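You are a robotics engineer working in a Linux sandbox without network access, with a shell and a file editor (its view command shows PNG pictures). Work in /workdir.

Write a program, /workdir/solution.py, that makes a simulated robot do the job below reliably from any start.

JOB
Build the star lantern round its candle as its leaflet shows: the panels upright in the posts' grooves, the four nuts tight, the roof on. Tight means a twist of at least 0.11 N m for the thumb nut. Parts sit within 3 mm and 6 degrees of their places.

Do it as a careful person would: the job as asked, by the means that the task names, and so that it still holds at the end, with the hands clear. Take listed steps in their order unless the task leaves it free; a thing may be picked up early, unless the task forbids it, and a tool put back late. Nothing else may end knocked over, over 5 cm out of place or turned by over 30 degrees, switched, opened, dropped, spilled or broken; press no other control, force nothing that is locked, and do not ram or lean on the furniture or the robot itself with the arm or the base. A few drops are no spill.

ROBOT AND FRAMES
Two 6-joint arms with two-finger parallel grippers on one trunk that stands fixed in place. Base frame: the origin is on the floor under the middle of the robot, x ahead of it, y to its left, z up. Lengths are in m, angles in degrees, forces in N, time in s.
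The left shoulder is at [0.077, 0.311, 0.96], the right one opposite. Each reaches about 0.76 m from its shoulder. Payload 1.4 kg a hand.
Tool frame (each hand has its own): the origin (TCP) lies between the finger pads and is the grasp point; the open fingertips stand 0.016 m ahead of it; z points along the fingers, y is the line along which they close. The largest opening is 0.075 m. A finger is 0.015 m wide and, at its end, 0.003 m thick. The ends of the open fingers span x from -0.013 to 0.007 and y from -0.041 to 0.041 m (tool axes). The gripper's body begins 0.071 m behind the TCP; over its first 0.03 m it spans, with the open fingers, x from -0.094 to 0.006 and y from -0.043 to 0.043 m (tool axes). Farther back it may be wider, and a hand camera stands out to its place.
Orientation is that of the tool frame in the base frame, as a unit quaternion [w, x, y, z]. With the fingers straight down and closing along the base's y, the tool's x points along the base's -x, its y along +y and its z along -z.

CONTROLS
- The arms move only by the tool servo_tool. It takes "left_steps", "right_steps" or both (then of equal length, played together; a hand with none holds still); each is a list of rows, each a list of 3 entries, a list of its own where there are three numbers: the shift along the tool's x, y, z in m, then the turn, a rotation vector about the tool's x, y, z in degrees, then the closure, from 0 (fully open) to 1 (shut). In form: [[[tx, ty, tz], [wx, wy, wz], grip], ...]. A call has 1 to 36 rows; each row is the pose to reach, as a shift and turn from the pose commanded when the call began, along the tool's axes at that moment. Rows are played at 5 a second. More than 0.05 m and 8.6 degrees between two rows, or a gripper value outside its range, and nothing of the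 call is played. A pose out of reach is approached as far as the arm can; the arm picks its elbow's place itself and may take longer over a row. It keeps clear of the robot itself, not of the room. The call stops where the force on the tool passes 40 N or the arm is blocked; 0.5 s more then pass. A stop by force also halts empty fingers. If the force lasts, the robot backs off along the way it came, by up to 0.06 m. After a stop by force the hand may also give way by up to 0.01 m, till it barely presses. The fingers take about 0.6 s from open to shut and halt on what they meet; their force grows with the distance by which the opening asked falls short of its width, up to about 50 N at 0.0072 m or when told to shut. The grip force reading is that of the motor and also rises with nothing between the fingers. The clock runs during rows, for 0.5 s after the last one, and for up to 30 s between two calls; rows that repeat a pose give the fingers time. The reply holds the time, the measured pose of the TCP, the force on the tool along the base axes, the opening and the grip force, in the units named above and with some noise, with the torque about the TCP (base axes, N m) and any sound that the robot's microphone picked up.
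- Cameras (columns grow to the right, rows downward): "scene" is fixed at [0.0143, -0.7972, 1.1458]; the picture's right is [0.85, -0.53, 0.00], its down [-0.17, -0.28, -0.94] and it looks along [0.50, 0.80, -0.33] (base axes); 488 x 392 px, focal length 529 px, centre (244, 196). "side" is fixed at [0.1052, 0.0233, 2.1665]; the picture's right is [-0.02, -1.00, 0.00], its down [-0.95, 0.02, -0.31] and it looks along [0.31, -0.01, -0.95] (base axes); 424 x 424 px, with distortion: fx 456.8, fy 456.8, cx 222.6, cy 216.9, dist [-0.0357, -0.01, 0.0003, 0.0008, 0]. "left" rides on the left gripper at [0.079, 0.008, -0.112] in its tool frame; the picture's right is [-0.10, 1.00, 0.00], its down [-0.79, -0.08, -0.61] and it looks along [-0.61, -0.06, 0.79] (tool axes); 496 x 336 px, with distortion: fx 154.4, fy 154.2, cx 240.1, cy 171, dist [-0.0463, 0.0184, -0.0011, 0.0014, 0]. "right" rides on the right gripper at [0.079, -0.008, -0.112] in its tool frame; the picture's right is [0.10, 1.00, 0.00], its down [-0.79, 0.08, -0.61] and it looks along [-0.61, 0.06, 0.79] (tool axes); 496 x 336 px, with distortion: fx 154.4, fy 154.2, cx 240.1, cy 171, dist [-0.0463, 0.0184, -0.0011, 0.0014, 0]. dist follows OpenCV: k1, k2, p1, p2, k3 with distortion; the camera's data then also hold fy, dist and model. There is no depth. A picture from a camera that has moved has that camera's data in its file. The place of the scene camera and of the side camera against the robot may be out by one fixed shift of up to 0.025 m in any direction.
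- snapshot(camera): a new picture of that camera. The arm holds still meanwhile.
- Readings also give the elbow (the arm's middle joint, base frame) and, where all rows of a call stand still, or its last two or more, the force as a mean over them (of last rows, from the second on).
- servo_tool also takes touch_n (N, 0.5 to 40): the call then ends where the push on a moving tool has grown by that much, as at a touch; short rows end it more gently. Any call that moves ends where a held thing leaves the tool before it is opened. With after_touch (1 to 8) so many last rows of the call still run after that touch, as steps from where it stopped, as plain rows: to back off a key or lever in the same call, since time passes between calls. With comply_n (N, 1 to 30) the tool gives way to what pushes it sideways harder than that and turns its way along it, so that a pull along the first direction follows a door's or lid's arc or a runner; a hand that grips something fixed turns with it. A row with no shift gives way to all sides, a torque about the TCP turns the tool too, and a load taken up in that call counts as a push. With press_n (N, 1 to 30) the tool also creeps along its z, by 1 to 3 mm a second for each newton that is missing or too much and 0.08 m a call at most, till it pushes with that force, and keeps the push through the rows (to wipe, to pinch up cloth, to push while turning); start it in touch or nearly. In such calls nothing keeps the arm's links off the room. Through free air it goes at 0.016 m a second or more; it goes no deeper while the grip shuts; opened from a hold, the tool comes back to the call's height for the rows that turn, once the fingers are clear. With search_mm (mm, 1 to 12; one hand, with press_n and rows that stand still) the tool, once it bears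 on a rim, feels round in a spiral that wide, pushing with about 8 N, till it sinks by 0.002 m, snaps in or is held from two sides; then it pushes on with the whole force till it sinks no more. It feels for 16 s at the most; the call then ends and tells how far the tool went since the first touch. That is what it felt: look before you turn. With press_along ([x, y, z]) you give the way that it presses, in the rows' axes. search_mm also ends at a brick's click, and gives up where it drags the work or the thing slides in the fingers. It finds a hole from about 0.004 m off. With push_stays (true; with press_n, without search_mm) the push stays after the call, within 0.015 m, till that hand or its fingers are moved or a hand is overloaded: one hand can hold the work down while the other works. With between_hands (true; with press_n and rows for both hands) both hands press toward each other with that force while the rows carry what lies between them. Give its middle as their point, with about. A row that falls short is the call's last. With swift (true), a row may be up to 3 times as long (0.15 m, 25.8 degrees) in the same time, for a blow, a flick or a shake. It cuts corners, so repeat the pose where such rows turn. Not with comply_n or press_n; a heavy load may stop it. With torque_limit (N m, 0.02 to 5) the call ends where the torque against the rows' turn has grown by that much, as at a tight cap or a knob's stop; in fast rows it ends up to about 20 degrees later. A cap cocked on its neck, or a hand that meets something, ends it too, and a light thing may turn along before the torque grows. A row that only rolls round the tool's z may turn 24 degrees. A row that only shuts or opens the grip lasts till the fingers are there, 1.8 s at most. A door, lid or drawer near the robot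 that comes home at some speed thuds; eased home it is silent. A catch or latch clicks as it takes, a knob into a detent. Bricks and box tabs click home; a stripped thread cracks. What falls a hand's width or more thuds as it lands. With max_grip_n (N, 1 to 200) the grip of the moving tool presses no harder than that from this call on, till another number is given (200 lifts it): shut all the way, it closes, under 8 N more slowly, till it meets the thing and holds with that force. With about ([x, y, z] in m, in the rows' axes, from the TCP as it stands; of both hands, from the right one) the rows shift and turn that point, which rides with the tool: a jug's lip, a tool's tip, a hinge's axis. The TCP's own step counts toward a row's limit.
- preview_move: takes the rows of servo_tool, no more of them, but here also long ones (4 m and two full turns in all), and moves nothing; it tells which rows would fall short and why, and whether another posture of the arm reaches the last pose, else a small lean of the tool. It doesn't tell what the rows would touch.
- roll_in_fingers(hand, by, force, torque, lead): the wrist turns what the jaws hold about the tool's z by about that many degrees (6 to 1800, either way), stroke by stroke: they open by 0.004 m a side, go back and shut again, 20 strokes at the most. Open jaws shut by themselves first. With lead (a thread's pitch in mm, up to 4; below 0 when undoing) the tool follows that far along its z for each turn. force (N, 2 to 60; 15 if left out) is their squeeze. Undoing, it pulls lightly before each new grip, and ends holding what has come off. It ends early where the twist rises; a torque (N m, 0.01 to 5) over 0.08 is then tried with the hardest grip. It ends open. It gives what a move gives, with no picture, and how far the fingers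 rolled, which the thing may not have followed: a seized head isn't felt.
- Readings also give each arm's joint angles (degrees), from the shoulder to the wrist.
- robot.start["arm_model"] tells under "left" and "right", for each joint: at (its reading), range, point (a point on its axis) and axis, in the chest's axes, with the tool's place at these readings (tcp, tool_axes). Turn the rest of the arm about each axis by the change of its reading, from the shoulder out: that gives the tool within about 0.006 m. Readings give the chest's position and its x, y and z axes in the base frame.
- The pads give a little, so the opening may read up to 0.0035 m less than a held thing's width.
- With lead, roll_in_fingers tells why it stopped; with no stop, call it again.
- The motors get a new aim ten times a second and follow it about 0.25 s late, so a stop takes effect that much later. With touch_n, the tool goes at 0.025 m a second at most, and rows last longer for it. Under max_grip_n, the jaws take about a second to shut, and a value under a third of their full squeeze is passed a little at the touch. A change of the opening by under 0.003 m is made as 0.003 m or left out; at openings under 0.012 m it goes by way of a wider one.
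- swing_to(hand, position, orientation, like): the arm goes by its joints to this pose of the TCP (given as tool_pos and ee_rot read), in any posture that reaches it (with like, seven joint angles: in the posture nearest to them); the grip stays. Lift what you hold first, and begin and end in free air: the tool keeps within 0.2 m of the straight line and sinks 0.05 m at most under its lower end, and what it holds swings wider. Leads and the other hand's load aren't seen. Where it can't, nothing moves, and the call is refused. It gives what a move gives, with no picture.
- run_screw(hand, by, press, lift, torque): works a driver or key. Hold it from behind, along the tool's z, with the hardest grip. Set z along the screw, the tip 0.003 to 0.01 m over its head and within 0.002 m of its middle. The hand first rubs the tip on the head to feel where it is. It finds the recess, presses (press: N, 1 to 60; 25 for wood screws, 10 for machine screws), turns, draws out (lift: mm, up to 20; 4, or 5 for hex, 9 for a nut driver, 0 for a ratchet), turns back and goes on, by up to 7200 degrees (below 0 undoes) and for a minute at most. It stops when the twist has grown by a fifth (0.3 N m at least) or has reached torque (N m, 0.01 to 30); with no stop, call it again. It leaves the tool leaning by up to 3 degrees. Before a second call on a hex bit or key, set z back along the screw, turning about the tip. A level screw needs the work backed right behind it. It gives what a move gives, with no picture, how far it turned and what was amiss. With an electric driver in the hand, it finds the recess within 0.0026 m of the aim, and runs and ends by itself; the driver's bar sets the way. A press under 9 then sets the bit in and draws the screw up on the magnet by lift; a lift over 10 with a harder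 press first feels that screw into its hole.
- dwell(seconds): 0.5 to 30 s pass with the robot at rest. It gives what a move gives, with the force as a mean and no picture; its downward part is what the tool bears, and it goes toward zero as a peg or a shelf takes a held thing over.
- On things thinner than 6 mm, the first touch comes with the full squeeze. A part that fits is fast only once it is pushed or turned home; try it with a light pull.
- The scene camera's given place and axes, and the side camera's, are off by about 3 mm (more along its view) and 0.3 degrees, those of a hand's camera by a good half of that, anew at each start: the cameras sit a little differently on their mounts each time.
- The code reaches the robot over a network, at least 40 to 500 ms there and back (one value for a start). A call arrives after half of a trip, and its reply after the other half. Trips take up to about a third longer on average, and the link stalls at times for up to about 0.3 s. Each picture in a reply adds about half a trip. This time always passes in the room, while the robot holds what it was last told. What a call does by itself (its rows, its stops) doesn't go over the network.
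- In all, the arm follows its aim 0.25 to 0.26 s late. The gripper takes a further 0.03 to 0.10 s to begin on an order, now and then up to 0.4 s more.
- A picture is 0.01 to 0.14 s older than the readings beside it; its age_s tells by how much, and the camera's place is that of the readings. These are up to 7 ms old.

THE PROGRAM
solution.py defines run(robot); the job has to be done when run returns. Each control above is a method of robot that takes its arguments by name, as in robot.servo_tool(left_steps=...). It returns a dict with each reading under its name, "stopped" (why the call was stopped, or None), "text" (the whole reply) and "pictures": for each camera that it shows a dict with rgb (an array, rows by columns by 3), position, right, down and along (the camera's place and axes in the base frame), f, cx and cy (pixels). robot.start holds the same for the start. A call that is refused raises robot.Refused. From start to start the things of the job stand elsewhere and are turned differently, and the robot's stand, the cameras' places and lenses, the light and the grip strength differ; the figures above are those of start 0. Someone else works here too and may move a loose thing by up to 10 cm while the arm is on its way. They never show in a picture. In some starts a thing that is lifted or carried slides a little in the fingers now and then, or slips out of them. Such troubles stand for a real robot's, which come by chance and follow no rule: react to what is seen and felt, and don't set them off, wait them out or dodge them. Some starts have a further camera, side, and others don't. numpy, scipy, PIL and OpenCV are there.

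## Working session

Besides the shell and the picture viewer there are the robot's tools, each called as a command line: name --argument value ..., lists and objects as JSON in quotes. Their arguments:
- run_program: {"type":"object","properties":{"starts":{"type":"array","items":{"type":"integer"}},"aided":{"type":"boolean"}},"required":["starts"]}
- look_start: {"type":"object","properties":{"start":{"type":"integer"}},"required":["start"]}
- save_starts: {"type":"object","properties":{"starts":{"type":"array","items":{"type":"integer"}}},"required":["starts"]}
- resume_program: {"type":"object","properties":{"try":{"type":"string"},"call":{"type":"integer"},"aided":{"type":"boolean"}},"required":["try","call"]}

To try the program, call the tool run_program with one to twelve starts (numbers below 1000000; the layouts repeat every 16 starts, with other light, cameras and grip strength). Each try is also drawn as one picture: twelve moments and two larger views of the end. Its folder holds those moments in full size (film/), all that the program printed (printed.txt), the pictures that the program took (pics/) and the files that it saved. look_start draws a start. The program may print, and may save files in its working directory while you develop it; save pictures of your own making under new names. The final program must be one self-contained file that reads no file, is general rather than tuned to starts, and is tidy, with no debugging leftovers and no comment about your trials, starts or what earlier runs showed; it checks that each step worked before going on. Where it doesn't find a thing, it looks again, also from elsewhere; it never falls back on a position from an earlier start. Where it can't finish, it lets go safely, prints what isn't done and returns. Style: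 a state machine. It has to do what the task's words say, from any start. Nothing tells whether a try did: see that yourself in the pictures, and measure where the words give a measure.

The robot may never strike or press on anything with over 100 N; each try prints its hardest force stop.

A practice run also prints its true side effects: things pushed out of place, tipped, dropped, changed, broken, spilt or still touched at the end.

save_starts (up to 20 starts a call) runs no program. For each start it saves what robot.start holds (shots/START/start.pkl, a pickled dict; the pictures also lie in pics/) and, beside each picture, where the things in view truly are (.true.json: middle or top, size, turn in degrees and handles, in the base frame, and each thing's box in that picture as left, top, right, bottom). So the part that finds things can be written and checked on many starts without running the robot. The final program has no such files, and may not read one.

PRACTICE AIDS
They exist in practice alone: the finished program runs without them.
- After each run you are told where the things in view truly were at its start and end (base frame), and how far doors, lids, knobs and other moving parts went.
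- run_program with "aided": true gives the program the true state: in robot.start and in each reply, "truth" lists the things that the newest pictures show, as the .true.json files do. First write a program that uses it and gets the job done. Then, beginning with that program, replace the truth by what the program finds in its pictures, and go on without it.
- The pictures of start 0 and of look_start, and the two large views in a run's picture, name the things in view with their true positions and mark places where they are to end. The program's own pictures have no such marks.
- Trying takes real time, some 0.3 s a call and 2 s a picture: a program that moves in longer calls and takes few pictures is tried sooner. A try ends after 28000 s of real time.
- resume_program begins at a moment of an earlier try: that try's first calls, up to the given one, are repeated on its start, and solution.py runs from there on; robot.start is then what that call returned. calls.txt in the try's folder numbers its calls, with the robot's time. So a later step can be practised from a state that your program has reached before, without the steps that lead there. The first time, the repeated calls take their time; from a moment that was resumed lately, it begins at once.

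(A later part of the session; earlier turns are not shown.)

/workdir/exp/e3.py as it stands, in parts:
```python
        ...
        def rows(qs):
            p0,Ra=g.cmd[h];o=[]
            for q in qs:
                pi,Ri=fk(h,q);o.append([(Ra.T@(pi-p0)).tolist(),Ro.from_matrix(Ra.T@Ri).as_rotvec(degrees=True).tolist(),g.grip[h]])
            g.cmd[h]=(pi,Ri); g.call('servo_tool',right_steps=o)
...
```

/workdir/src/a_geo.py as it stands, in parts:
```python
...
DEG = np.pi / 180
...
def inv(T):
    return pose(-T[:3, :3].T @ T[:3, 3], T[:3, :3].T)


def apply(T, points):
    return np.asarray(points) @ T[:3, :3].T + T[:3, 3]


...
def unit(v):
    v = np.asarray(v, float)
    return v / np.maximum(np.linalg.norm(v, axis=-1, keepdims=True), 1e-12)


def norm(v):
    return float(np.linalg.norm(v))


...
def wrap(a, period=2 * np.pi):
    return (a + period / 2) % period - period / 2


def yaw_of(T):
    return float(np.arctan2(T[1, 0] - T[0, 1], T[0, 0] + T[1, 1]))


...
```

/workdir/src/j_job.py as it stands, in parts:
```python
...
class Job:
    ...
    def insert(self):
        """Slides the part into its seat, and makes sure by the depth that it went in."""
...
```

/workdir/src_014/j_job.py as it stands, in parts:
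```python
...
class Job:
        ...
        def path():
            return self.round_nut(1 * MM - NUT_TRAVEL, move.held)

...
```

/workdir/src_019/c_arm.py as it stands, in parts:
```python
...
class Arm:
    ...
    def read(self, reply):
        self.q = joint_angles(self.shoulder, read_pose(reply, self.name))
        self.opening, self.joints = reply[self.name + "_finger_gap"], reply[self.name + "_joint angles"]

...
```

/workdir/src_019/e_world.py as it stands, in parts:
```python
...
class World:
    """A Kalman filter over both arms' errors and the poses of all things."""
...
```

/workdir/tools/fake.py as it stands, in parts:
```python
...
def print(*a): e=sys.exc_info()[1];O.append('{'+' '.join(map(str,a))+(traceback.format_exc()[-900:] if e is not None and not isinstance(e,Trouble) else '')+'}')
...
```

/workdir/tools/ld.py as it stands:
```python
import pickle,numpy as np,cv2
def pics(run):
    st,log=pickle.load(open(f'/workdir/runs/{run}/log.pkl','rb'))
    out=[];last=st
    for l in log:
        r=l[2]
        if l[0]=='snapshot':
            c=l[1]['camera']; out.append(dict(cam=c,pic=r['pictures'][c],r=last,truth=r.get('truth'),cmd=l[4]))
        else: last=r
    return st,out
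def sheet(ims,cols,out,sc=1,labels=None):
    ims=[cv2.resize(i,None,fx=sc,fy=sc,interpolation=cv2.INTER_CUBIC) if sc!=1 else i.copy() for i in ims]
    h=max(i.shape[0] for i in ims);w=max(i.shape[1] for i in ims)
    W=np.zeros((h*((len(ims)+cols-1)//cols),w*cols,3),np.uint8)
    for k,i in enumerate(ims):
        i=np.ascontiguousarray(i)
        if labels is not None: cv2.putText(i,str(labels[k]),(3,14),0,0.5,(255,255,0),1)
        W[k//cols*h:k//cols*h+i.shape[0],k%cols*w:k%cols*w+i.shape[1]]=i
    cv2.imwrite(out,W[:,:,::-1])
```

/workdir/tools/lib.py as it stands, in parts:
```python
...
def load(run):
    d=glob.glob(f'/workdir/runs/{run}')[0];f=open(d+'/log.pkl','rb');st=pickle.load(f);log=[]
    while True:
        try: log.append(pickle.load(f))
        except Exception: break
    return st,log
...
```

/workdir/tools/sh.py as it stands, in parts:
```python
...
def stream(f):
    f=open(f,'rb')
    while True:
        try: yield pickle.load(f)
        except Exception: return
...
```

```bash
cd /workdir && export OMP_NUM_THREADS=1 OPENBLAS_NUM_THREADS=1 && cat tools/nuts.py; python tools/nuts.py 018_start93 018_start94 018_start89 018_start95 018_start80 018_start82 018_start85 2>&1 | cut -c1-330
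```

```text
# nuts.py run... : one line per nut
import sys,re
for run in sys.argv[1:]:
    print('==',run);o=[];st=''
    for l in open(f'/workdir/runs/{run}/out.txt'):
        if l[0]=='#':
            p=l.split();st=p[4]
            if st=='mount': o.append('\n'+p[0])
            if st=='screw': o.append('S'+(p[6][0] if o and '#' in o[-1] else ''))
            if st=='tighten': o.append(f'|T{p[7][6:]}')
        elif 'look#' in l and st in('screw','tighten'):
            m=re.search(r'T:nut\[(\S+) (\S+) (\S+)\] yaw(\S+) tilt(\d+) z\[0.(\d+)',l);b=re.search(r'base\[(\S+) (\S+)\] (\S+)',l)
            last=(f"{(m[6]+'0')[1:3]}/{float(m[4]):.0f}" if m else '?')
            if o[-1][0] in 'S|' and ':' not in o[-1]: o[-1]+=':'+last+(f'b{float(b[3]):.0f}' if o[-1][0]=='|' and b else '')
        elif re.match(r'\s+twist#',l):
            m=re.search(r'M\[\S+ \S+ (\S+)\].*gap(\S+)',l)
            o.append((f'g{m[2]} ' if o[-1][0]=='|' else '')+str(round(float(m[1])*100)))
        elif re.match(r'\s+turn#',l):
            m=re.search(r'row (\d+).*?(torque|left the|force)',l);g=re.search(r'gap(\S+)',l)
            if m: o[-1]+=f'!{m[2][0]}{m[1]}'
            if abs(float(g[1])-16.3)>.7: o[-1]+=f'g{g[1]}'
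        elif l.startswith('setback') and st in('screw','tighten','mount'): o.append('<'+l[11:60].strip()+'>')
    print(*o)
== 018_start93

#580 Sl:? S:? S:? S:? S:? S:? S:? S:? S:? S:? S:? |T2504:?b89 g16.6 11 15 7 10 -1 3 0 7 16 12 19 29 
#705 Sl:? S:? S:? S:? S:? S:? S:? S:? S:? S:?!t22 |T2250:?b88 g16.6 11 18 16 14 7 12 1 5 4 0 8 15 20 22 20 23 13 10 7 16 5 10 8 7 10 10 12 13 5 7 4 
#910 Sr:?g17.4 S:? S:? S:? S:? S:? S:? S:? S:? S:? S:?!t21 |T2472:?b53 g16.3 2 -4 10 13 17 7 15 4 5 2 10 16 9 8 9 9 10 13 6 12 21 25 27 
#1079 Sl:? S:? S:? S:? S:? S:? S:? S:? S:? S:? S:? S:? S:? S:? S:? S:? S:? S:? S:? S:? S:? S:? S:? S:? S:?g17.4 |T2328:?b24 g17.0 21 19 20 22 21 18
== 018_start94

#684 Sl:? S:? S:? S:? S:? S:? S:? S:? S:? S:?!t18 |T2209:?b89 g16.5 17 8 13 13 6 5 8 7 12 12 12 7 6 2 14 15 16 18 15 18 20 20 18 19 19 18 15 20 27 
#854 Sl:? S:? S:? S:? S:?g17.2 S:?g17.4 S:? S:? S:? S:? S:? S:?g17.2 S:?g17.6 S:? S:? S:? S:? S:?g17.2 S:?g17.4 S:? S:? S:? S:?g17.4 S:? S:? S:?g17.4 S:?!t8 |T2183:?b68 g16.5 10 9 1 5 15 19 13 14 16 16 18 22 17 19 19 19 19 21 18 16 22 23 26 
#1127 Sl:? S:? S:? S:? S:? S:? S:? S:? S:? S:?!t16 |T2181:?b65 g15.8 13 14 15 17 20 18 19 23 24 
#1268 Sl:?g17.2 S:?g17.4 S:?g17.4 S:? S:? S:? S:? S:? S:? S:? S:?!t3 |T2216:?b64 g15.8 22 25 24 24 29
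== 018_start89

#600 Sl:? S:? S:? S:? S:? S:? S:? S:? S:? S:?!t16 |T2187:?b-4 g16.0 11 15 6 12 14 12 16 15 17 20 17 19 23 22 23 
#733 Sl:? S:? S:? S:? S:? S:? S:? S:? S:? S:?!t18 |T2212:?b-6 g16.7 14 16 12 15 10 13 12 15 11 12 9 7 -2 -3 5 8 21 23 27 
#880 Sl:?g17.3 S:? S:? S:? S:? S:?g17.3 S:?g17.7 S:? S:? S:? S:? S:? S:? S:? S:?g17.3 S:?g17.3 S:? S:? S:? S:? S:?g17.3 S:?g17.3 S:? S:? S:? S:?g17.3 S:? S:? |T2334:?b-17 g16.7 16 19 22 25 22 27 
#1145 Sl:? S:? S:? S:? S:? S:? S:? S:? S:? S:? S:? |T2504:?b-17 g16.7 9 9 5 4 1 9 16 18 17 17 17 18 16 23 18 21 16 22 22
== 018_start95

#578 Sl:? S:? S:? S:? S:? S:? S:? S:? S:? S:?!t16 |T2235:?b88 g16.0 13 14 16 16 14 20 20 19 24 21 22 
#713 Sl:?g17.5 S:? S:? S:? S:? S:? S:? S:? S:? S:? S:?!t13 |T2369:?b86 g16.8 11 11 12 13 9 14 12 6 2 -3 10 15 12 22 24 25 21 23 
#861 Sl:? S:? S:? S:? S:? S:? S:? S:? S:? S:?!t26 |T2216:?b77 g16.5 23 28 
#992 Sl:? S:? S:? S:? S:? S:? S:? S:? S:? S:? S:? |T2438:?b76 g16.5 15 16 18 17 20 21 17 19 20 23 28
== 018_start80

#558 Sl:?g17.3 S:? S:? S:? S:? S:? S:? S:? S:? S:? S:? |T2441:?b87 g16.0 4 5 16 14 12 9 8 11 12 8 14 16 11 9 14 12 13 13 17 18 14 17 15 26 
#715 Sl:?g17.5 S:? S:? S:? S:? S:? S:? S:? S:? S:? S:? |T2439:?b84 g16.0 16 15 16 16 14 14 17 18 17 20 18 19 10 16 16 18 15 17 21 21 19 16 20 15 20 16 18 21 19 15 21 21 23 18 18 21 
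#871 Sl:? S:? S:? S:? S:? S:? S:? S:? S:? S:? S:?g14.7 <screw: stopped in row 1 (left hand): the held thi> 
#963 Sl:?g17.3 |T2661:?b80 g16.5 -2 -3 0 10 9 24 29 
#1046 Sl:? S:? S:? S:? S:? S:? S:? S:? S:? S:?g17.3 |T2338:?b80 g17.0 17 21 16 13 10 6 5 0 -2 2 -2 14 19 24 26
== 018_start82

#603 Sl:? S:? S:? S:? S:? S:? S:? S:? S:? S:? S:? <screw: stopped in row 1 (left hand): the held thi> 
#685 Sl:?g17.3 |T2734:?b86 g16.8 14 20 22 20 13 18 14 17 16 10 6 2 1 -4 1 8 5 16 9 13 7 12 12 12 10 11 13 13 11 14 19 12 11 16 12 14 16 13 13 11 15 14 17 14 16 17 16 14 16 19 25 24 26 
#788 Sl:? S:? S:? S:? S:? S:? S:? S:? S:? S:?!t14 |T2157:?b80 g16.5 0 -4 -4 2 5 8 5 7 8 14 15 15 12 16 19 16 11 16 20 18 18 20 19 19 26 
#939 Sr:? S:? S:? S:? S:? S:? S:? S:? S:? S:?g17.3 |T2279:?b78 g16.5 23 24 21 24 26 
#1076 Sl:? S:? S:? S:? S:? S:? S:? S:? S:? S:? S:?!t16g17.5 |T2410:?b76 g16.5 28
== 018_start85

#638 Sl:? S:? S:? S:? S:? S:? S:? S:? S:? S:?!t15 |T2178:?b0 g16.6 15 15 12 16 20 18 12 22 22 17 25 20 24 
#776 Sl:? S:? S:? S:? S:? S:? S:? S:? S:? S:?g17.2 |T2278:?b-1 g16.8 19 21 22 25 25 28 
#899 Sl:? S:? S:? S:? S:? S:? S:? S:? S:? S:?!t17 |T2205:?b-1 g16.8 13 8 13 15 12 10 14 5 2 -2 2 13 11 16 19 17 21 21 23 20 
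#1049 Sl:? S:? S:? S:? S:? S:? S:? S:? S:? S:?g17.2 S:?g17.2 |T2504:?b-6 g16.8 19 23 22 15 20 18 21 16 14 17 11 7 8 2 4 -5 6 10 9 12 10 13 9 21 13 15 13 19 14 16 15 17 17 20 17 17 16 16 16 20 18 22 18 17 18 14 17 17 21 19 14 22 23 16 20 16 19 21 16 20 17 17 20 17 17 19 25 20 23
```

```bash
cd /workdir && python - <<'E'
import re
for n in (99,98,111,103,104,110,96,97,101,106,107,109):
    L=[l.split() for l in open(f'runs/019_start{n}/calls.txt') if l[0].isdigit()]
    t=[float(l[1]) for l in L];nm=[l[3] for l in L];out=[];i=0
    while i<len(L)-1:
        j=i
        while j<len(L)-1 and nm[j]=='servo_tool' : j+=1
        if j-i>=6:
            d=[t[k+1]-t[k] for k in range(i,j)];c=sum(2.2<x<3.3 for x in d)
            if t[i]>1200 and c>=3 and j-i-c<=6 and (j-i>=8): out.append(f'#{L[i][0]}@{t[i]:.0f}:{j-i-4}')
        i=j+1
    print(n,' '.join(out))
E
sed -n 640,680p runs/019_start99/calls.txt | tr '\n' ';'
```

```text
99 #631@1355:15 #770@1713:4 #898@2048:37 #949@2169:4
98 #782@1724:8 #1033@2385:28 #1075@2482:7
111 #650@1338:9 #786@1666:11 #925@1992:12 #1067@2342:64
103 #822@1830:7 #956@2169:11
104 #648@1344:7 #776@1668:6 #900@1981:4 #1053@2373:13
110 #664@1445:8 #783@1759:7 #918@2106:37 #1098@2555:12
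96 #676@1410:6 #808@1736:6 #941@2060:42
97 #627@1423:15 #754@1752:14 #877@2070:8
101 #695@1626:8 #817@1960:4 #941@2297:14 #1080@2643:58
106 #705@1572:13 #836@1920:18 #1087@2434:16 #1228@2832:14
107 #662@1508:9 #791@1875:4 #1037@2545:25
109 #702@1446:6 #828@1780:6 #952@2084:30
640 1376.5 s servo_tool;641 1378.9 s servo_tool;642 1381.3 s servo_tool;643 1383.8 s servo_tool;644 1386.2 s servo_tool;645 1388.6 s servo_tool;646 1391.0 s servo_tool;647 1393.5 s servo_tool;648 1394.3 s servo_tool;649 1395.3 s servo_tool;650 1395.5 s snapshot;651 1398.3 s servo_tool;652 1402.1 s servo_tool;653 1402.2 s snapshot;654 1405.3 s servo_tool;655 1405.4 s snapshot;656 1407.2 s servo_tool;657 1411.2 s servo_tool;658 1411.3 s snapshot;659 1416.2 s servo_tool;660 1416.3 s snapshot;661 1417.9 s servo_tool;662 1419.7 s servo_tool;663 1423.3 s servo_tool;664 1423.4 s snapshot;665 1427.1 s servo_tool;666 1433.4 s servo_tool;667 1433.9 s snapshot;668 1438.1 s servo_tool;669 1438.2 s snapshot;670 1442.1 s servo_tool;671 1442.2 s snapshot;672 1446.1 s servo_tool;673 1446.2 s snapshot;674 1450.1 s servo_tool;675 1450.2 s snapshot;676 1456.8 s servo_tool;677 1456.9 s snapshot;678 1458.0 s servo_tool;679 1459.3 s servo_tool;680 1461.3 s servo_tool;
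```

View /workdir/runs/019_start99/film.png

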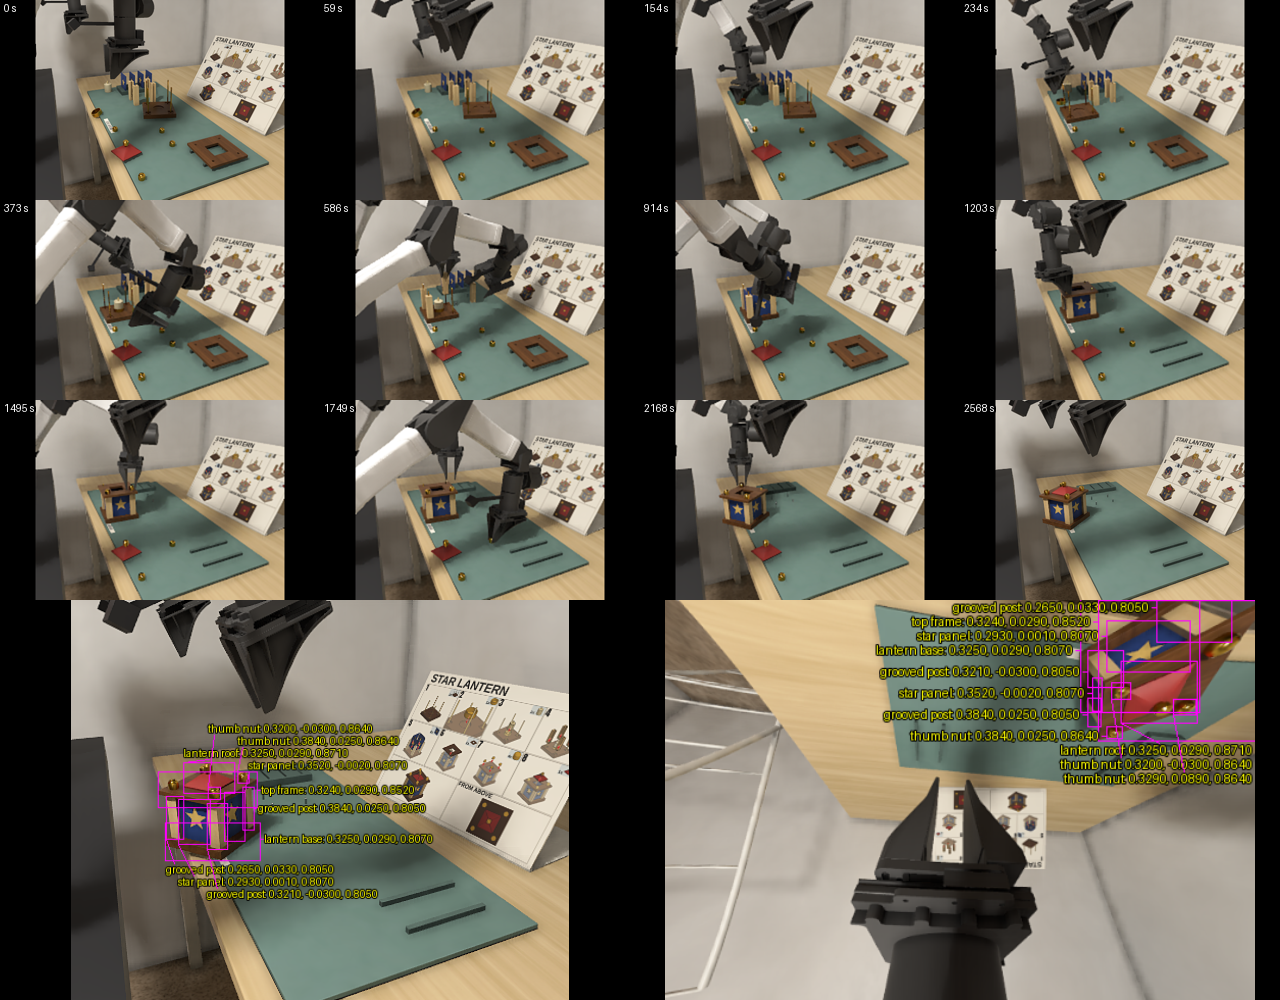

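```bash
cd /workdir && ls runs/019_start99/pics | sed -n '600,625p' | tr '\n' ' '; echo; awk '$1>=885 && $1<=965 && $4!="servo_tool"' runs/019_start99/calls.txt | tr '\n' ';'; cat runs/019_start99/pics/$(ls runs/019_start99/pics | grep json | sed -n 300p)
```

```text
568_right.png 570_right.json 570_right.png 573_right.json 573_right.png 576_right.json 576_right.png 580_right.json 580_right.png 584_right.json 584_right.png 586_right.json 586_right.png 588_right.json 588_right.png 590_right.json 590_right.png 592_right.json 592_right.png 594_right.json 594_right.png 596_right.json 596_right.png 598_right.json 598_right.png 602_left.json 
889 2022.7 s snapshot;897 2046.6 s snapshot;939 2141.6 s snapshot;941 2146.3 s snapshot;948 2167.7 s snapshot;957 2182.7 s snapshot;960 2188.7 s snapshot;962 2192.2 s snapshot;965 2198.4 s snapshot;{"position": [0.2354, -0.0841, 0.8628], "right": [0.0133, 0.9936, -0.112], "down": [0.3425, 0.1007, 0.9341], "along": [0.9394, -0.0508, -0.3389], "f": 154.4, "cx": 240.1, "cy": 171.0, "fy": 154.2, "dist": [-0.0463, 0.0184, -0.0011, 0.0014, 0], "model": "radial", "age_s": 0.028}
```

```bash
cd /workdir && python - <<'E'
import cv2,glob,sys,numpy as np
sys.path.insert(0,'tools')
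from ld import sheet
F=sorted(glob.glob('runs/019_start99/pics/*.png'),key=lambda f:int(f.split('/')[-1].split('_')[0]))
N=lambda f:int(f.split('/')[-1].split('_')[0])
sel=[f for f in F if 895<=N(f)<=958][:6]+[f for f in F if N(f)>=1060][:3]
sheet([np.ascontiguousarray(cv2.imread(f)[:,:,::-1]) for f in sel],3,'o.png',labels=[f.split('/')[-1] for f in sel])
E
```

```text
(no output)
```

View /workdir/o.png

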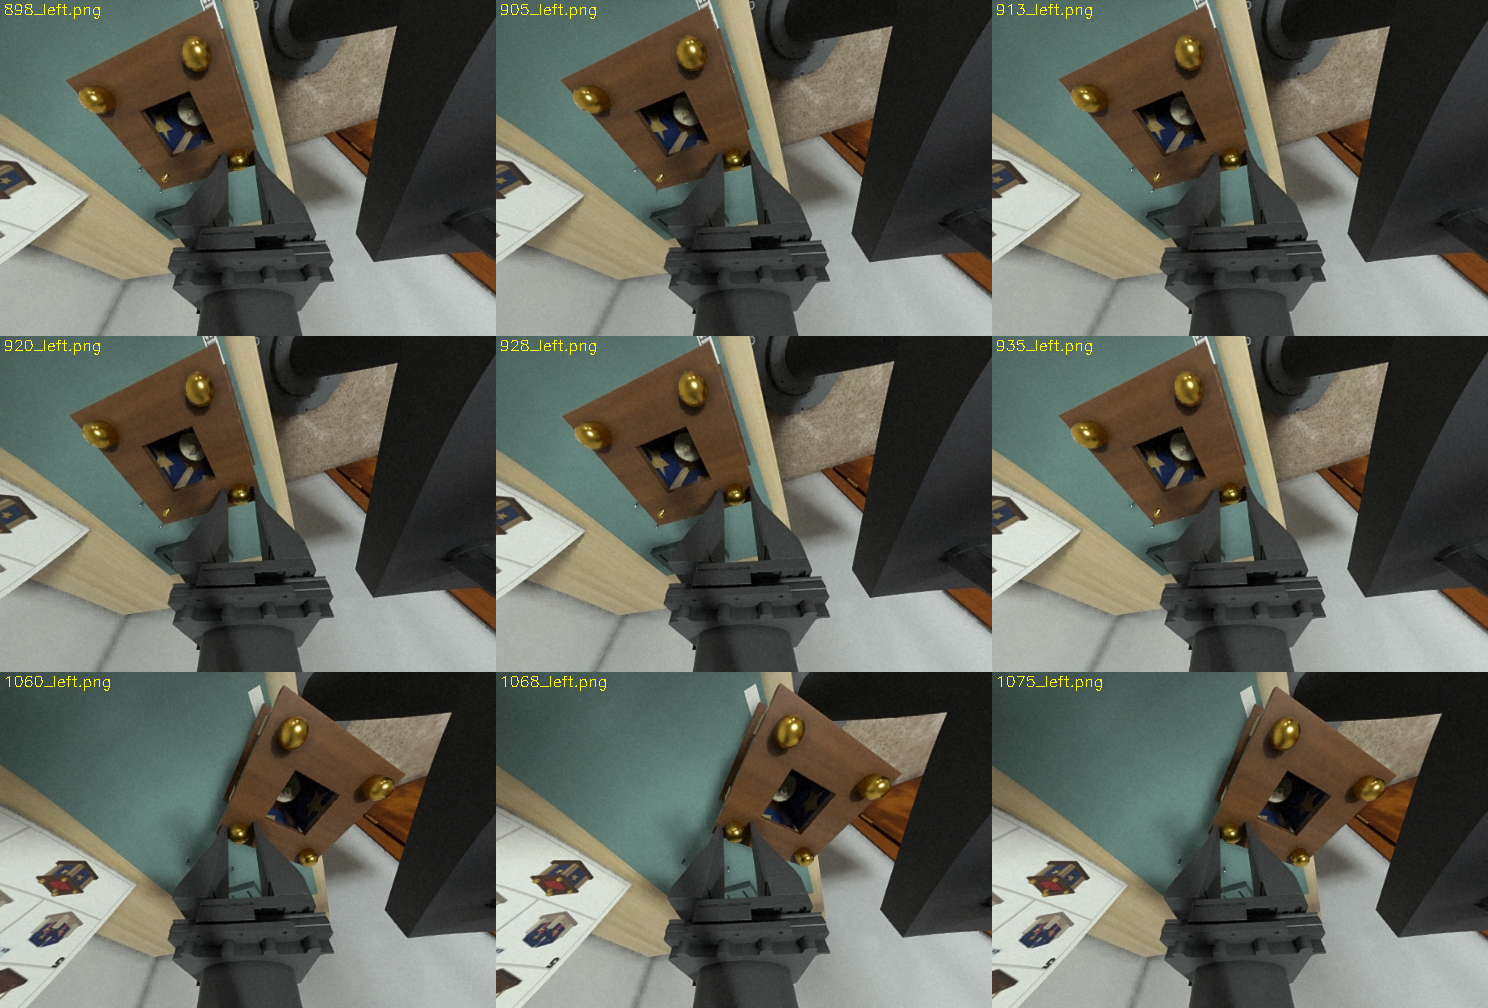

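```bash
cd /workdir && export OMP_NUM_THREADS=1 OPENBLAS_NUM_THREADS=1 && cat > /tmp/tw.py <<'E'
exec(open('/workdir/tools/sh.py').read().split("if __name__")[0])
import re
ALL=[]
for d in sorted(glob.glob('/workdir/runs/018_*')):
    run=os.path.basename(d);P=list(stream(d+'/poses.pkl'))
    L=[None]+[]
    calls=[]
    for n,e in enumerate(stream(d+'/log.pkl')):
        calls.append(None if n==0 or e[0]=='snapshot' else (e[0],e[1],{k:v for k,v in e[2].items() if k not in('pictures','text')}))
    lines=open(d+'/out.txt').read().split('\n')
    for i,l in enumerate(lines):
        if l.startswith('#') and ' tighten nut' in l:
            hand=l.split()[6];ns=[]
            for m in lines[i+1:]:
                if m.startswith('#'): break
                g=re.match(r'\s+twist#(\d+)',m)
                if g: ns.append(int(g[1]))
            if not ns: continue
            before=[p for p in P if p[0]<ns[0]][-1];after=[p for p in P if p[0]>ns[-1]]
            k=[p for p in after if p[5] in('screw','tighten') or World.KIT[p[6]]=='roof' and p[5]=='align'][0]
            B0,B1=before[3][1][1],k[3][1][1];M=before[3][0][1]
            nut=before[3][sum(before[7][:before[6]])][1]
            R=[calls[n][2] for n in ns]
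            ALL.append(dict(run=run,hand=hand,ns=ns,B0=B0,B1=B1,M=M,nut=nut,F=np.array([r[hand+'_contact_force'] for r in R]),Mo=np.array([r[hand+'_moment'] for r in R]),p=np.array([r[hand+'_tool_pos'] for r in R]),pre=[calls[n][2] for n in range(ns[0]-2,ns[0])],R=R))
pickle.dump(ALL,open('/tmp/tw.pkl','wb'))
E
python /tmp/tw.py; cat > /tmp/tw2.py <<'E'
exec(open('/workdir/tools/lib.py').read())
A=pickle.load(open('/tmp/tw.pkl','rb'));rows=[]
for a in A:
    d=(a['nut']-a['B0'])[:2,3]*1e3;spin=wrap(yaw_of(a['B1'])-yaw_of(a['B0']),np.pi/2)/DEG;h=a['hand']
    sh=np.array([.06,.3 if h=='left' else -.3]);r=a['nut'][:2,3]-sh;u=unit(r)
    F=a['F'][len(a['F'])//2:].mean(0);F0=np.array(a['pre'][0][h+'_contact_force']);M=a['Mo'][len(a['F'])//2:].mean(0)
    rows.append((d[0]>0,d[1]>0,f"{a['run'][-2:]} {h[0]} nut({d[0]:4.0f},{d[1]:4.0f}) r{norm(r)*1e3:.0f} edge{apply(inv(a['M']),a['nut'][:3,3])[0]*1e3+180:4.0f} n={len(a['ns']):2d} spin{spin:5.1f} F({F[0]:5.1f},{F[1]:5.1f},{F[2]:5.1f}) rad{F[:2]@u:5.1f} tan{F[:2]@[-u[1],u[0]]:5.1f} M({M[0]:5.2f},{M[1]:5.2f},{M[2]:5.2f}) F0({F0[0]:4.1f},{F0[1]:4.1f},{F0[2]:4.1f}) dp{((a['p'][-1]-a['pre'][0][h+'_tool_pos'])*1e3).round(1)}"))
for r in sorted(rows): print(r[2])
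E
python /tmp/tw2.py
```

```text
80 l nut( -44, -40) r372 edge  10 n=24 spin -2.6 F( -0.3,  0.7,  8.3) rad -0.7 tan  0.4 M( 0.29, 0.26, 0.15) F0( 0.5,-0.5,-0.2) dp[-4.8 -2.6 -1.3]
82 l nut( -48, -35) r411 edge   4 n=25 spin -3.4 F(  0.2,  0.2,  7.5) rad -0.0 tan  0.3 M( 0.37, 0.16, 0.18) F0( 1.0,-1.4, 0.2) dp[-3.3  1.  -1.1]
83 l nut( -44, -40) r390 edge  23 n= 5 spin -1.7 F( -0.7,  1.6,  7.2) rad -1.7 tan  0.6 M( 0.18, 0.29, 0.22) F0( 1.3,-1.6,-0.7) dp[-1.  -0.1 -1.7]
84 l nut( -42, -42) r380 edge  18 n=12 spin -1.5 F( -0.8,  1.3,  6.9) rad -1.4 tan  0.6 M( 0.21, 0.28, 0.20) F0( 2.0,-0.6,-0.6) dp[-1.3  0.  -2.1]
85 l nut( -43, -41) r372 edge  19 n=20 spin -4.5 F(  0.4,  0.9,  7.1) rad -0.1 tan  1.0 M( 0.23, 0.30, 0.16) F0( 0.5, 0.4,-1.0) dp[-1.3 -0.7 -2.5]
86 l nut( -43, -41) r378 edge  23 n= 6 spin -1.0 F( -1.1,  0.7,  9.9) rad -1.3 tan -0.0 M( 0.25, 0.39, 0.21) F0( 0.9,-0.1, 0.1) dp[-2.1  0.4 -1.7]
87 l nut( -53, -27) r360 edge  15 n=10 spin -1.8 F(  0.6,  0.6, 10.8) rad  0.0 tan  0.9 M( 0.24, 0.29, 0.21) F0(-0.1, 0.4,-0.3) dp[-2.2 -1.2 -1.5]
89 l nut( -46, -38) r381 edge  13 n=19 spin-11.1 F( -0.7,  1.0,  7.4) rad -1.2 tan  0.4 M( 0.14, 0.24, 0.11) F0(-2.4, 0.5, 0.3) dp[-1.2 -0.9 -2. ]
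92 l nut( -47, -37) r410 edge  26 n=15 spin -1.3 F(  0.4,  0.3,  6.6) rad -0.0 tan  0.5 M( 0.27, 0.25, 0.20) F0( 2.1,-1.0, 0.1) dp[-2.7 -0.3 -0.9]
93 l nut( -43, -41) r384 edge  17 n=12 spin -1.1 F( -0.5,  0.5,  6.2) rad -0.7 tan -0.0 M( 0.22, 0.24, 0.14) F0( 1.6,-1.4, 0.5) dp[-0.6  0.8 -2.3]
94 l nut( -43, -41) r367 edge  15 n=29 spin-21.7 F( -1.0,  1.0,  8.7) rad -1.4 tan  0.3 M( 0.18, 0.24, 0.18) F0(-0.3, 0.6,-0.2) dp[-1.9 -2.  -1.1]
95 l nut( -45, -39) r366 edge   7 n=18 spin -9.8 F( -0.4,  1.3,  6.7) rad -1.0 tan  0.9 M( 0.17, 0.24, 0.17) F0(-0.6,-0.9,-0.2) dp[-2.8 -2.2 -2.4]
80 l nut( -34,  49) r340 edge  18 n=15 spin -0.1 F( -1.5,  2.3,  9.6) rad -2.3 tan  1.6 M( 0.08, 0.27, 0.10) F0( 1.2,-1.1,-0.4) dp[-0.7 -1.1 -2.5]
82 l nut( -30,  51) r360 edge  18 n= 1 spin -0.2 F( -1.6,  2.3,  5.9) rad -2.7 tan  0.6 M( 0.14, 0.13, 0.28) F0( 0.7,-0.1,-0.8) dp[-1.7 -0.8 -0.8]
83 l nut( -39,  45) r335 edge  28 n=11 spin -0.5 F( -0.8,  1.9, 10.2) rad -1.8 tan  1.0 M( 0.19, 0.33, 0.21) F0(-0.1,-0.7,-0.1) dp[-1.1 -0.9 -2.8]
84 l nut( -40,  44) r338 edge  22 n=22 spin -0.5 F( -0.1,  1.5, 10.2) rad -0.7 tan  1.3 M( 0.18, 0.39, 0.20) F0( 2.1,-0.1, 0.4) dp[-0.1  0.2 -2.6]
85 l nut( -42,  42) r333 edge  21 n= 6 spin -0.3 F( -1.1,  1.7, 11.6) rad -1.6 tan  1.1 M( 0.10, 0.46, 0.26) F0( 1.5, 0.3, 0.2) dp[ 0.1  0.6 -1.5]
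86 l nut( -40,  44) r340 edge  25 n=14 spin -0.7 F( -1.7,  2.1, 10.1) rad -2.4 tan  1.3 M( 0.09, 0.38, 0.20) F0(-1.8, 1.3, 0.1) dp[-0.6  2.  -2.9]
87 l nut( -25,  54) r338 edge  38 n=11 spin -0.3 F( -0.1,  1.4,  9.2) rad -0.7 tan  1.2 M( 0.09, 0.28, 0.19) F0( 0.1, 0.6, 0.1) dp[-0.7 -1.2 -1.8]
89 l nut( -39,  45) r347 edge  17 n=15 spin -0.5 F( -1.2,  2.3, 11.3) rad -2.1 tan  1.6 M( 0.08, 0.31, 0.20) F0(-0.1, 0.7,-0.1) dp[-0.5  0.  -1.7]
92 l nut( -36,  48) r358 edge  34 n=12 spin -0.8 F( -0.4,  2.0, 10.5) rad -1.6 tan  1.3 M( 0.16, 0.32, 0.20) F0( 1.8,-1.7,-0.3) dp[-1.5 -0.6 -1.4]
93 l nut( -40,  44) r327 edge  19 n=31 spin-34.4 F( -0.6,  1.1, 10.6) rad -1.2 tan  0.5 M( 0.34, 0.27, 0.10) F0( 1.3,-0.3,-0.9) dp[-4.1 -1.4 -3.6]
94 l nut( -20,  56) r361 edge  48 n= 9 spin -0.8 F( -0.8,  1.1,  9.8) rad -1.1 tan  0.7 M( 0.11, 0.42, 0.21) F0( 2.0,-0.6,-0.1) dp[-0.9  0.1 -1.5]
95 l nut( -41,  43) r336 edge  15 n=11 spin -1.2 F( -1.0,  1.8, 11.9) rad -1.5 tan  1.4 M( 0.16, 0.47, 0.21) F0( 0.2,-0.7, 0.3) dp[-0.8 -1.7 -1.6]
80 l nut(  34, -49) r445 edge  85 n= 7 spin -0.1 F(  0.6, -0.4,  4.4) rad  0.7 tan -0.0 M( 0.12, 0.29, 0.18) F0( 1.6,-1.4,-0.5) dp[-1.  -0.4 -1.1]
82 r nut(  32, -50) r419 edge  83 n= 5 spin -1.3 F( -2.4, -1.9,  6.9) rad -3.0 tan -0.0 M(-0.29, 0.15, 0.24) F0(-3.2,-1.6, 0.8) dp[-0.8 -0.8 -2.1]
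83 l nut(  38, -46) r454 edge 105 n= 5 spin  0.7 F(  0.6,  0.5,  5.6) rad  0.1 tan  0.8 M( 0.19, 0.40, 0.23) F0( 2.3,-1.7, 0.1) dp[-0.4  0.  -1.7]
84 l nut(  41, -43) r451 edge 101 n= 2 spin  0.1 F(  0.6, -0.1,  5.4) rad  0.6 tan  0.2 M( 0.18, 0.37, 0.28) F0( 2.2,-1.1,-0.7) dp[-0.5  0.  -1.3]
85 l nut(  37, -46) r447 edge 101 n=69 spin -0.4 F(  0.1, -0.9,  5.9) rad  0.5 tan -0.7 M( 0.35, 0.24, 0.18) F0( 0.6,-0.4,-1.0) dp[-4.4 -2.6 -4.1]
86 l nut(  38, -46) r451 edge 103 n=10 spin -0.2 F( -0.4,  0.7,  5.8) rad -0.7 tan  0.4 M( 0.20, 0.53, 0.21) F0(-1.2, 1.4,-0.2) dp[-1.2  0.5 -2.2]
87 l nut(  24, -54) r442 edge  93 n= 1 spin -0.3 F( -1.9,  1.9,  4.3) rad -2.7 tan  0.3 M( 0.05, 0.17, 0.28) F0(-2.0, 2.1, 0.2) dp[-0.9 -0.1 -1.3]
89 l nut(  28, -52) r462 edge  94 n= 6 spin -0.1 F( -0.2,  1.2,  6.9) rad -0.8 tan  0.9 M( 0.12, 0.43, 0.25) F0( 1.7,-1.5,-0.1) dp[-1.1 -0.2 -1.6]
92 r nut(  39, -45) r443 edge 111 n=16 spin -1.9 F( -0.5, -0.3,  5.6) rad -0.6 tan  0.1 M(-0.30, 0.26, 0.19) F0( 0.4,-0.2, 0.0) dp[-1.  -1.4 -3. ]
93 l nut(  55, -22) r457 edge 111 n= 6 spin -0.3 F( -1.2,  1.5,  6.6) rad -1.9 tan  0.3 M( 0.15, 0.34, 0.20) F0( 0.5, 0.5,-0.5) dp[-0.9 -0.5 -2.1]
93 r nut(   9, -59) r377 edge  30 n=23 spin-28.7 F( -1.2, -0.3,  7.3) rad -1.1 tan  0.6 M(-0.26, 0.14, 0.14) F0( 0.1, 0.6,-0.7) dp[ 3.  -3.4 -3.1]
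94 l nut(  23, -55) r453 edge  92 n=23 spin -1.4 F( -0.8,  0.3,  6.2) rad -0.9 tan -0.2 M( 0.32, 0.49, 0.20) F0( 2.3,-2.0, 0.3) dp[-1.8 -0.1 -1.3]
95 l nut(  31, -51) r447 edge  87 n= 2 spin -0.9 F(  1.2, -1.4,  4.4) rad  1.7 tan -0.7 M( 0.27, 0.48, 0.28) F0( 1.0,-1.3, 0.6) dp[-0.8 -1.1 -1.1]
80 l nut(  46,  37) r422 edge 102 n=36 spin -4.3 F( -0.1,  0.1,  7.8) rad -0.1 tan  0.1 M( 0.26, 0.50, 0.19) F0( 2.9,-1.2, 0.9) dp[-4.3 -6.7 -1.1]
82 l nut(  45,  39) r432 edge 102 n=53 spin -3.1 F(  0.6, -0.4,  7.5) rad  0.7 tan  0.0 M( 0.29, 0.17, 0.16) F0(-0.3,-0.4, 0.1) dp[-1.9 -1.  -2.1]
83 l nut(  45,  38) r408 edge 112 n=19 spin -0.2 F(  0.1,  1.5,  8.1) rad -0.7 tan  1.3 M( 0.11, 0.47, 0.13) F0( 1.4,-0.7, 0.3) dp[-1.  -1.4 -3.5]
84 l nut(  44,  40) r419 edge 107 n= 7 spin  0.4 F( -0.3,  0.9,  6.8) rad -0.6 tan  0.8 M( 0.07, 0.42, 0.25) F0( 3.2,-1.6,-0.2) dp[-0.9  0.2 -1.9]
85 l nut(  42,  42) r411 edge 105 n=13 spin -0.9 F( -0.2,  1.0,  7.5) rad -0.5 tan  0.9 M( 0.09, 0.52, 0.20) F0( 0.3, 0.1,-0.9) dp[-0.5 -0.5 -2.1]
86 l nut(  44,  39) r421 edge 109 n=12 spin -0.8 F( -2.3,  1.7,  7.6) rad -2.7 tan  0.8 M(-0.02, 0.48, 0.20) F0( 0.3, 0.4,-0.1) dp[-0.7  0.5 -2.4]
87 l nut(  54,  24) r423 edge 119 n=11 spin -0.7 F(  0.1,  1.0,  7.5) rad -0.4 tan  0.9 M( 0.14, 0.41, 0.20) F0(-1.0, 0.2, 0.2) dp[-1.6 -1.1 -1.2]
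89 l nut(  53,  28) r447 edge 115 n=19 spin -0.3 F( -0.3,  0.7,  7.0) rad -0.5 tan  0.5 M( 0.21, 0.61, 0.19) F0(-0.5, 0.0,-0.7) dp[-1.   0.4 -0.9]
92 l nut(  48,  35) r432 edge 117 n= 2 spin -0.0 F( -0.3,  0.4,  5.4) rad -0.5 tan  0.2 M( 0.15, 0.46, 0.27) F0( 2.5,-1.1,-0.1) dp[-0.6 -0.5 -1.6]
94 l nut(  56,  20) r446 edge 124 n= 5 spin -0.0 F( -2.1,  0.6,  6.9) rad -2.2 tan -0.3 M( 0.13, 0.38, 0.26) F0( 0.8,-0.3, 2.2) dp[-1.2 -0.4 -1.7]
95 l nut(  51,  30) r437 edge 112 n=11 spin -0.2 F( -1.0,  0.9,  6.9) rad -1.2 tan  0.6 M( 0.10, 0.49, 0.21) F0( 0.5, 0.0,-0.3) dp[-1.2 -1.1 -1.8]
```

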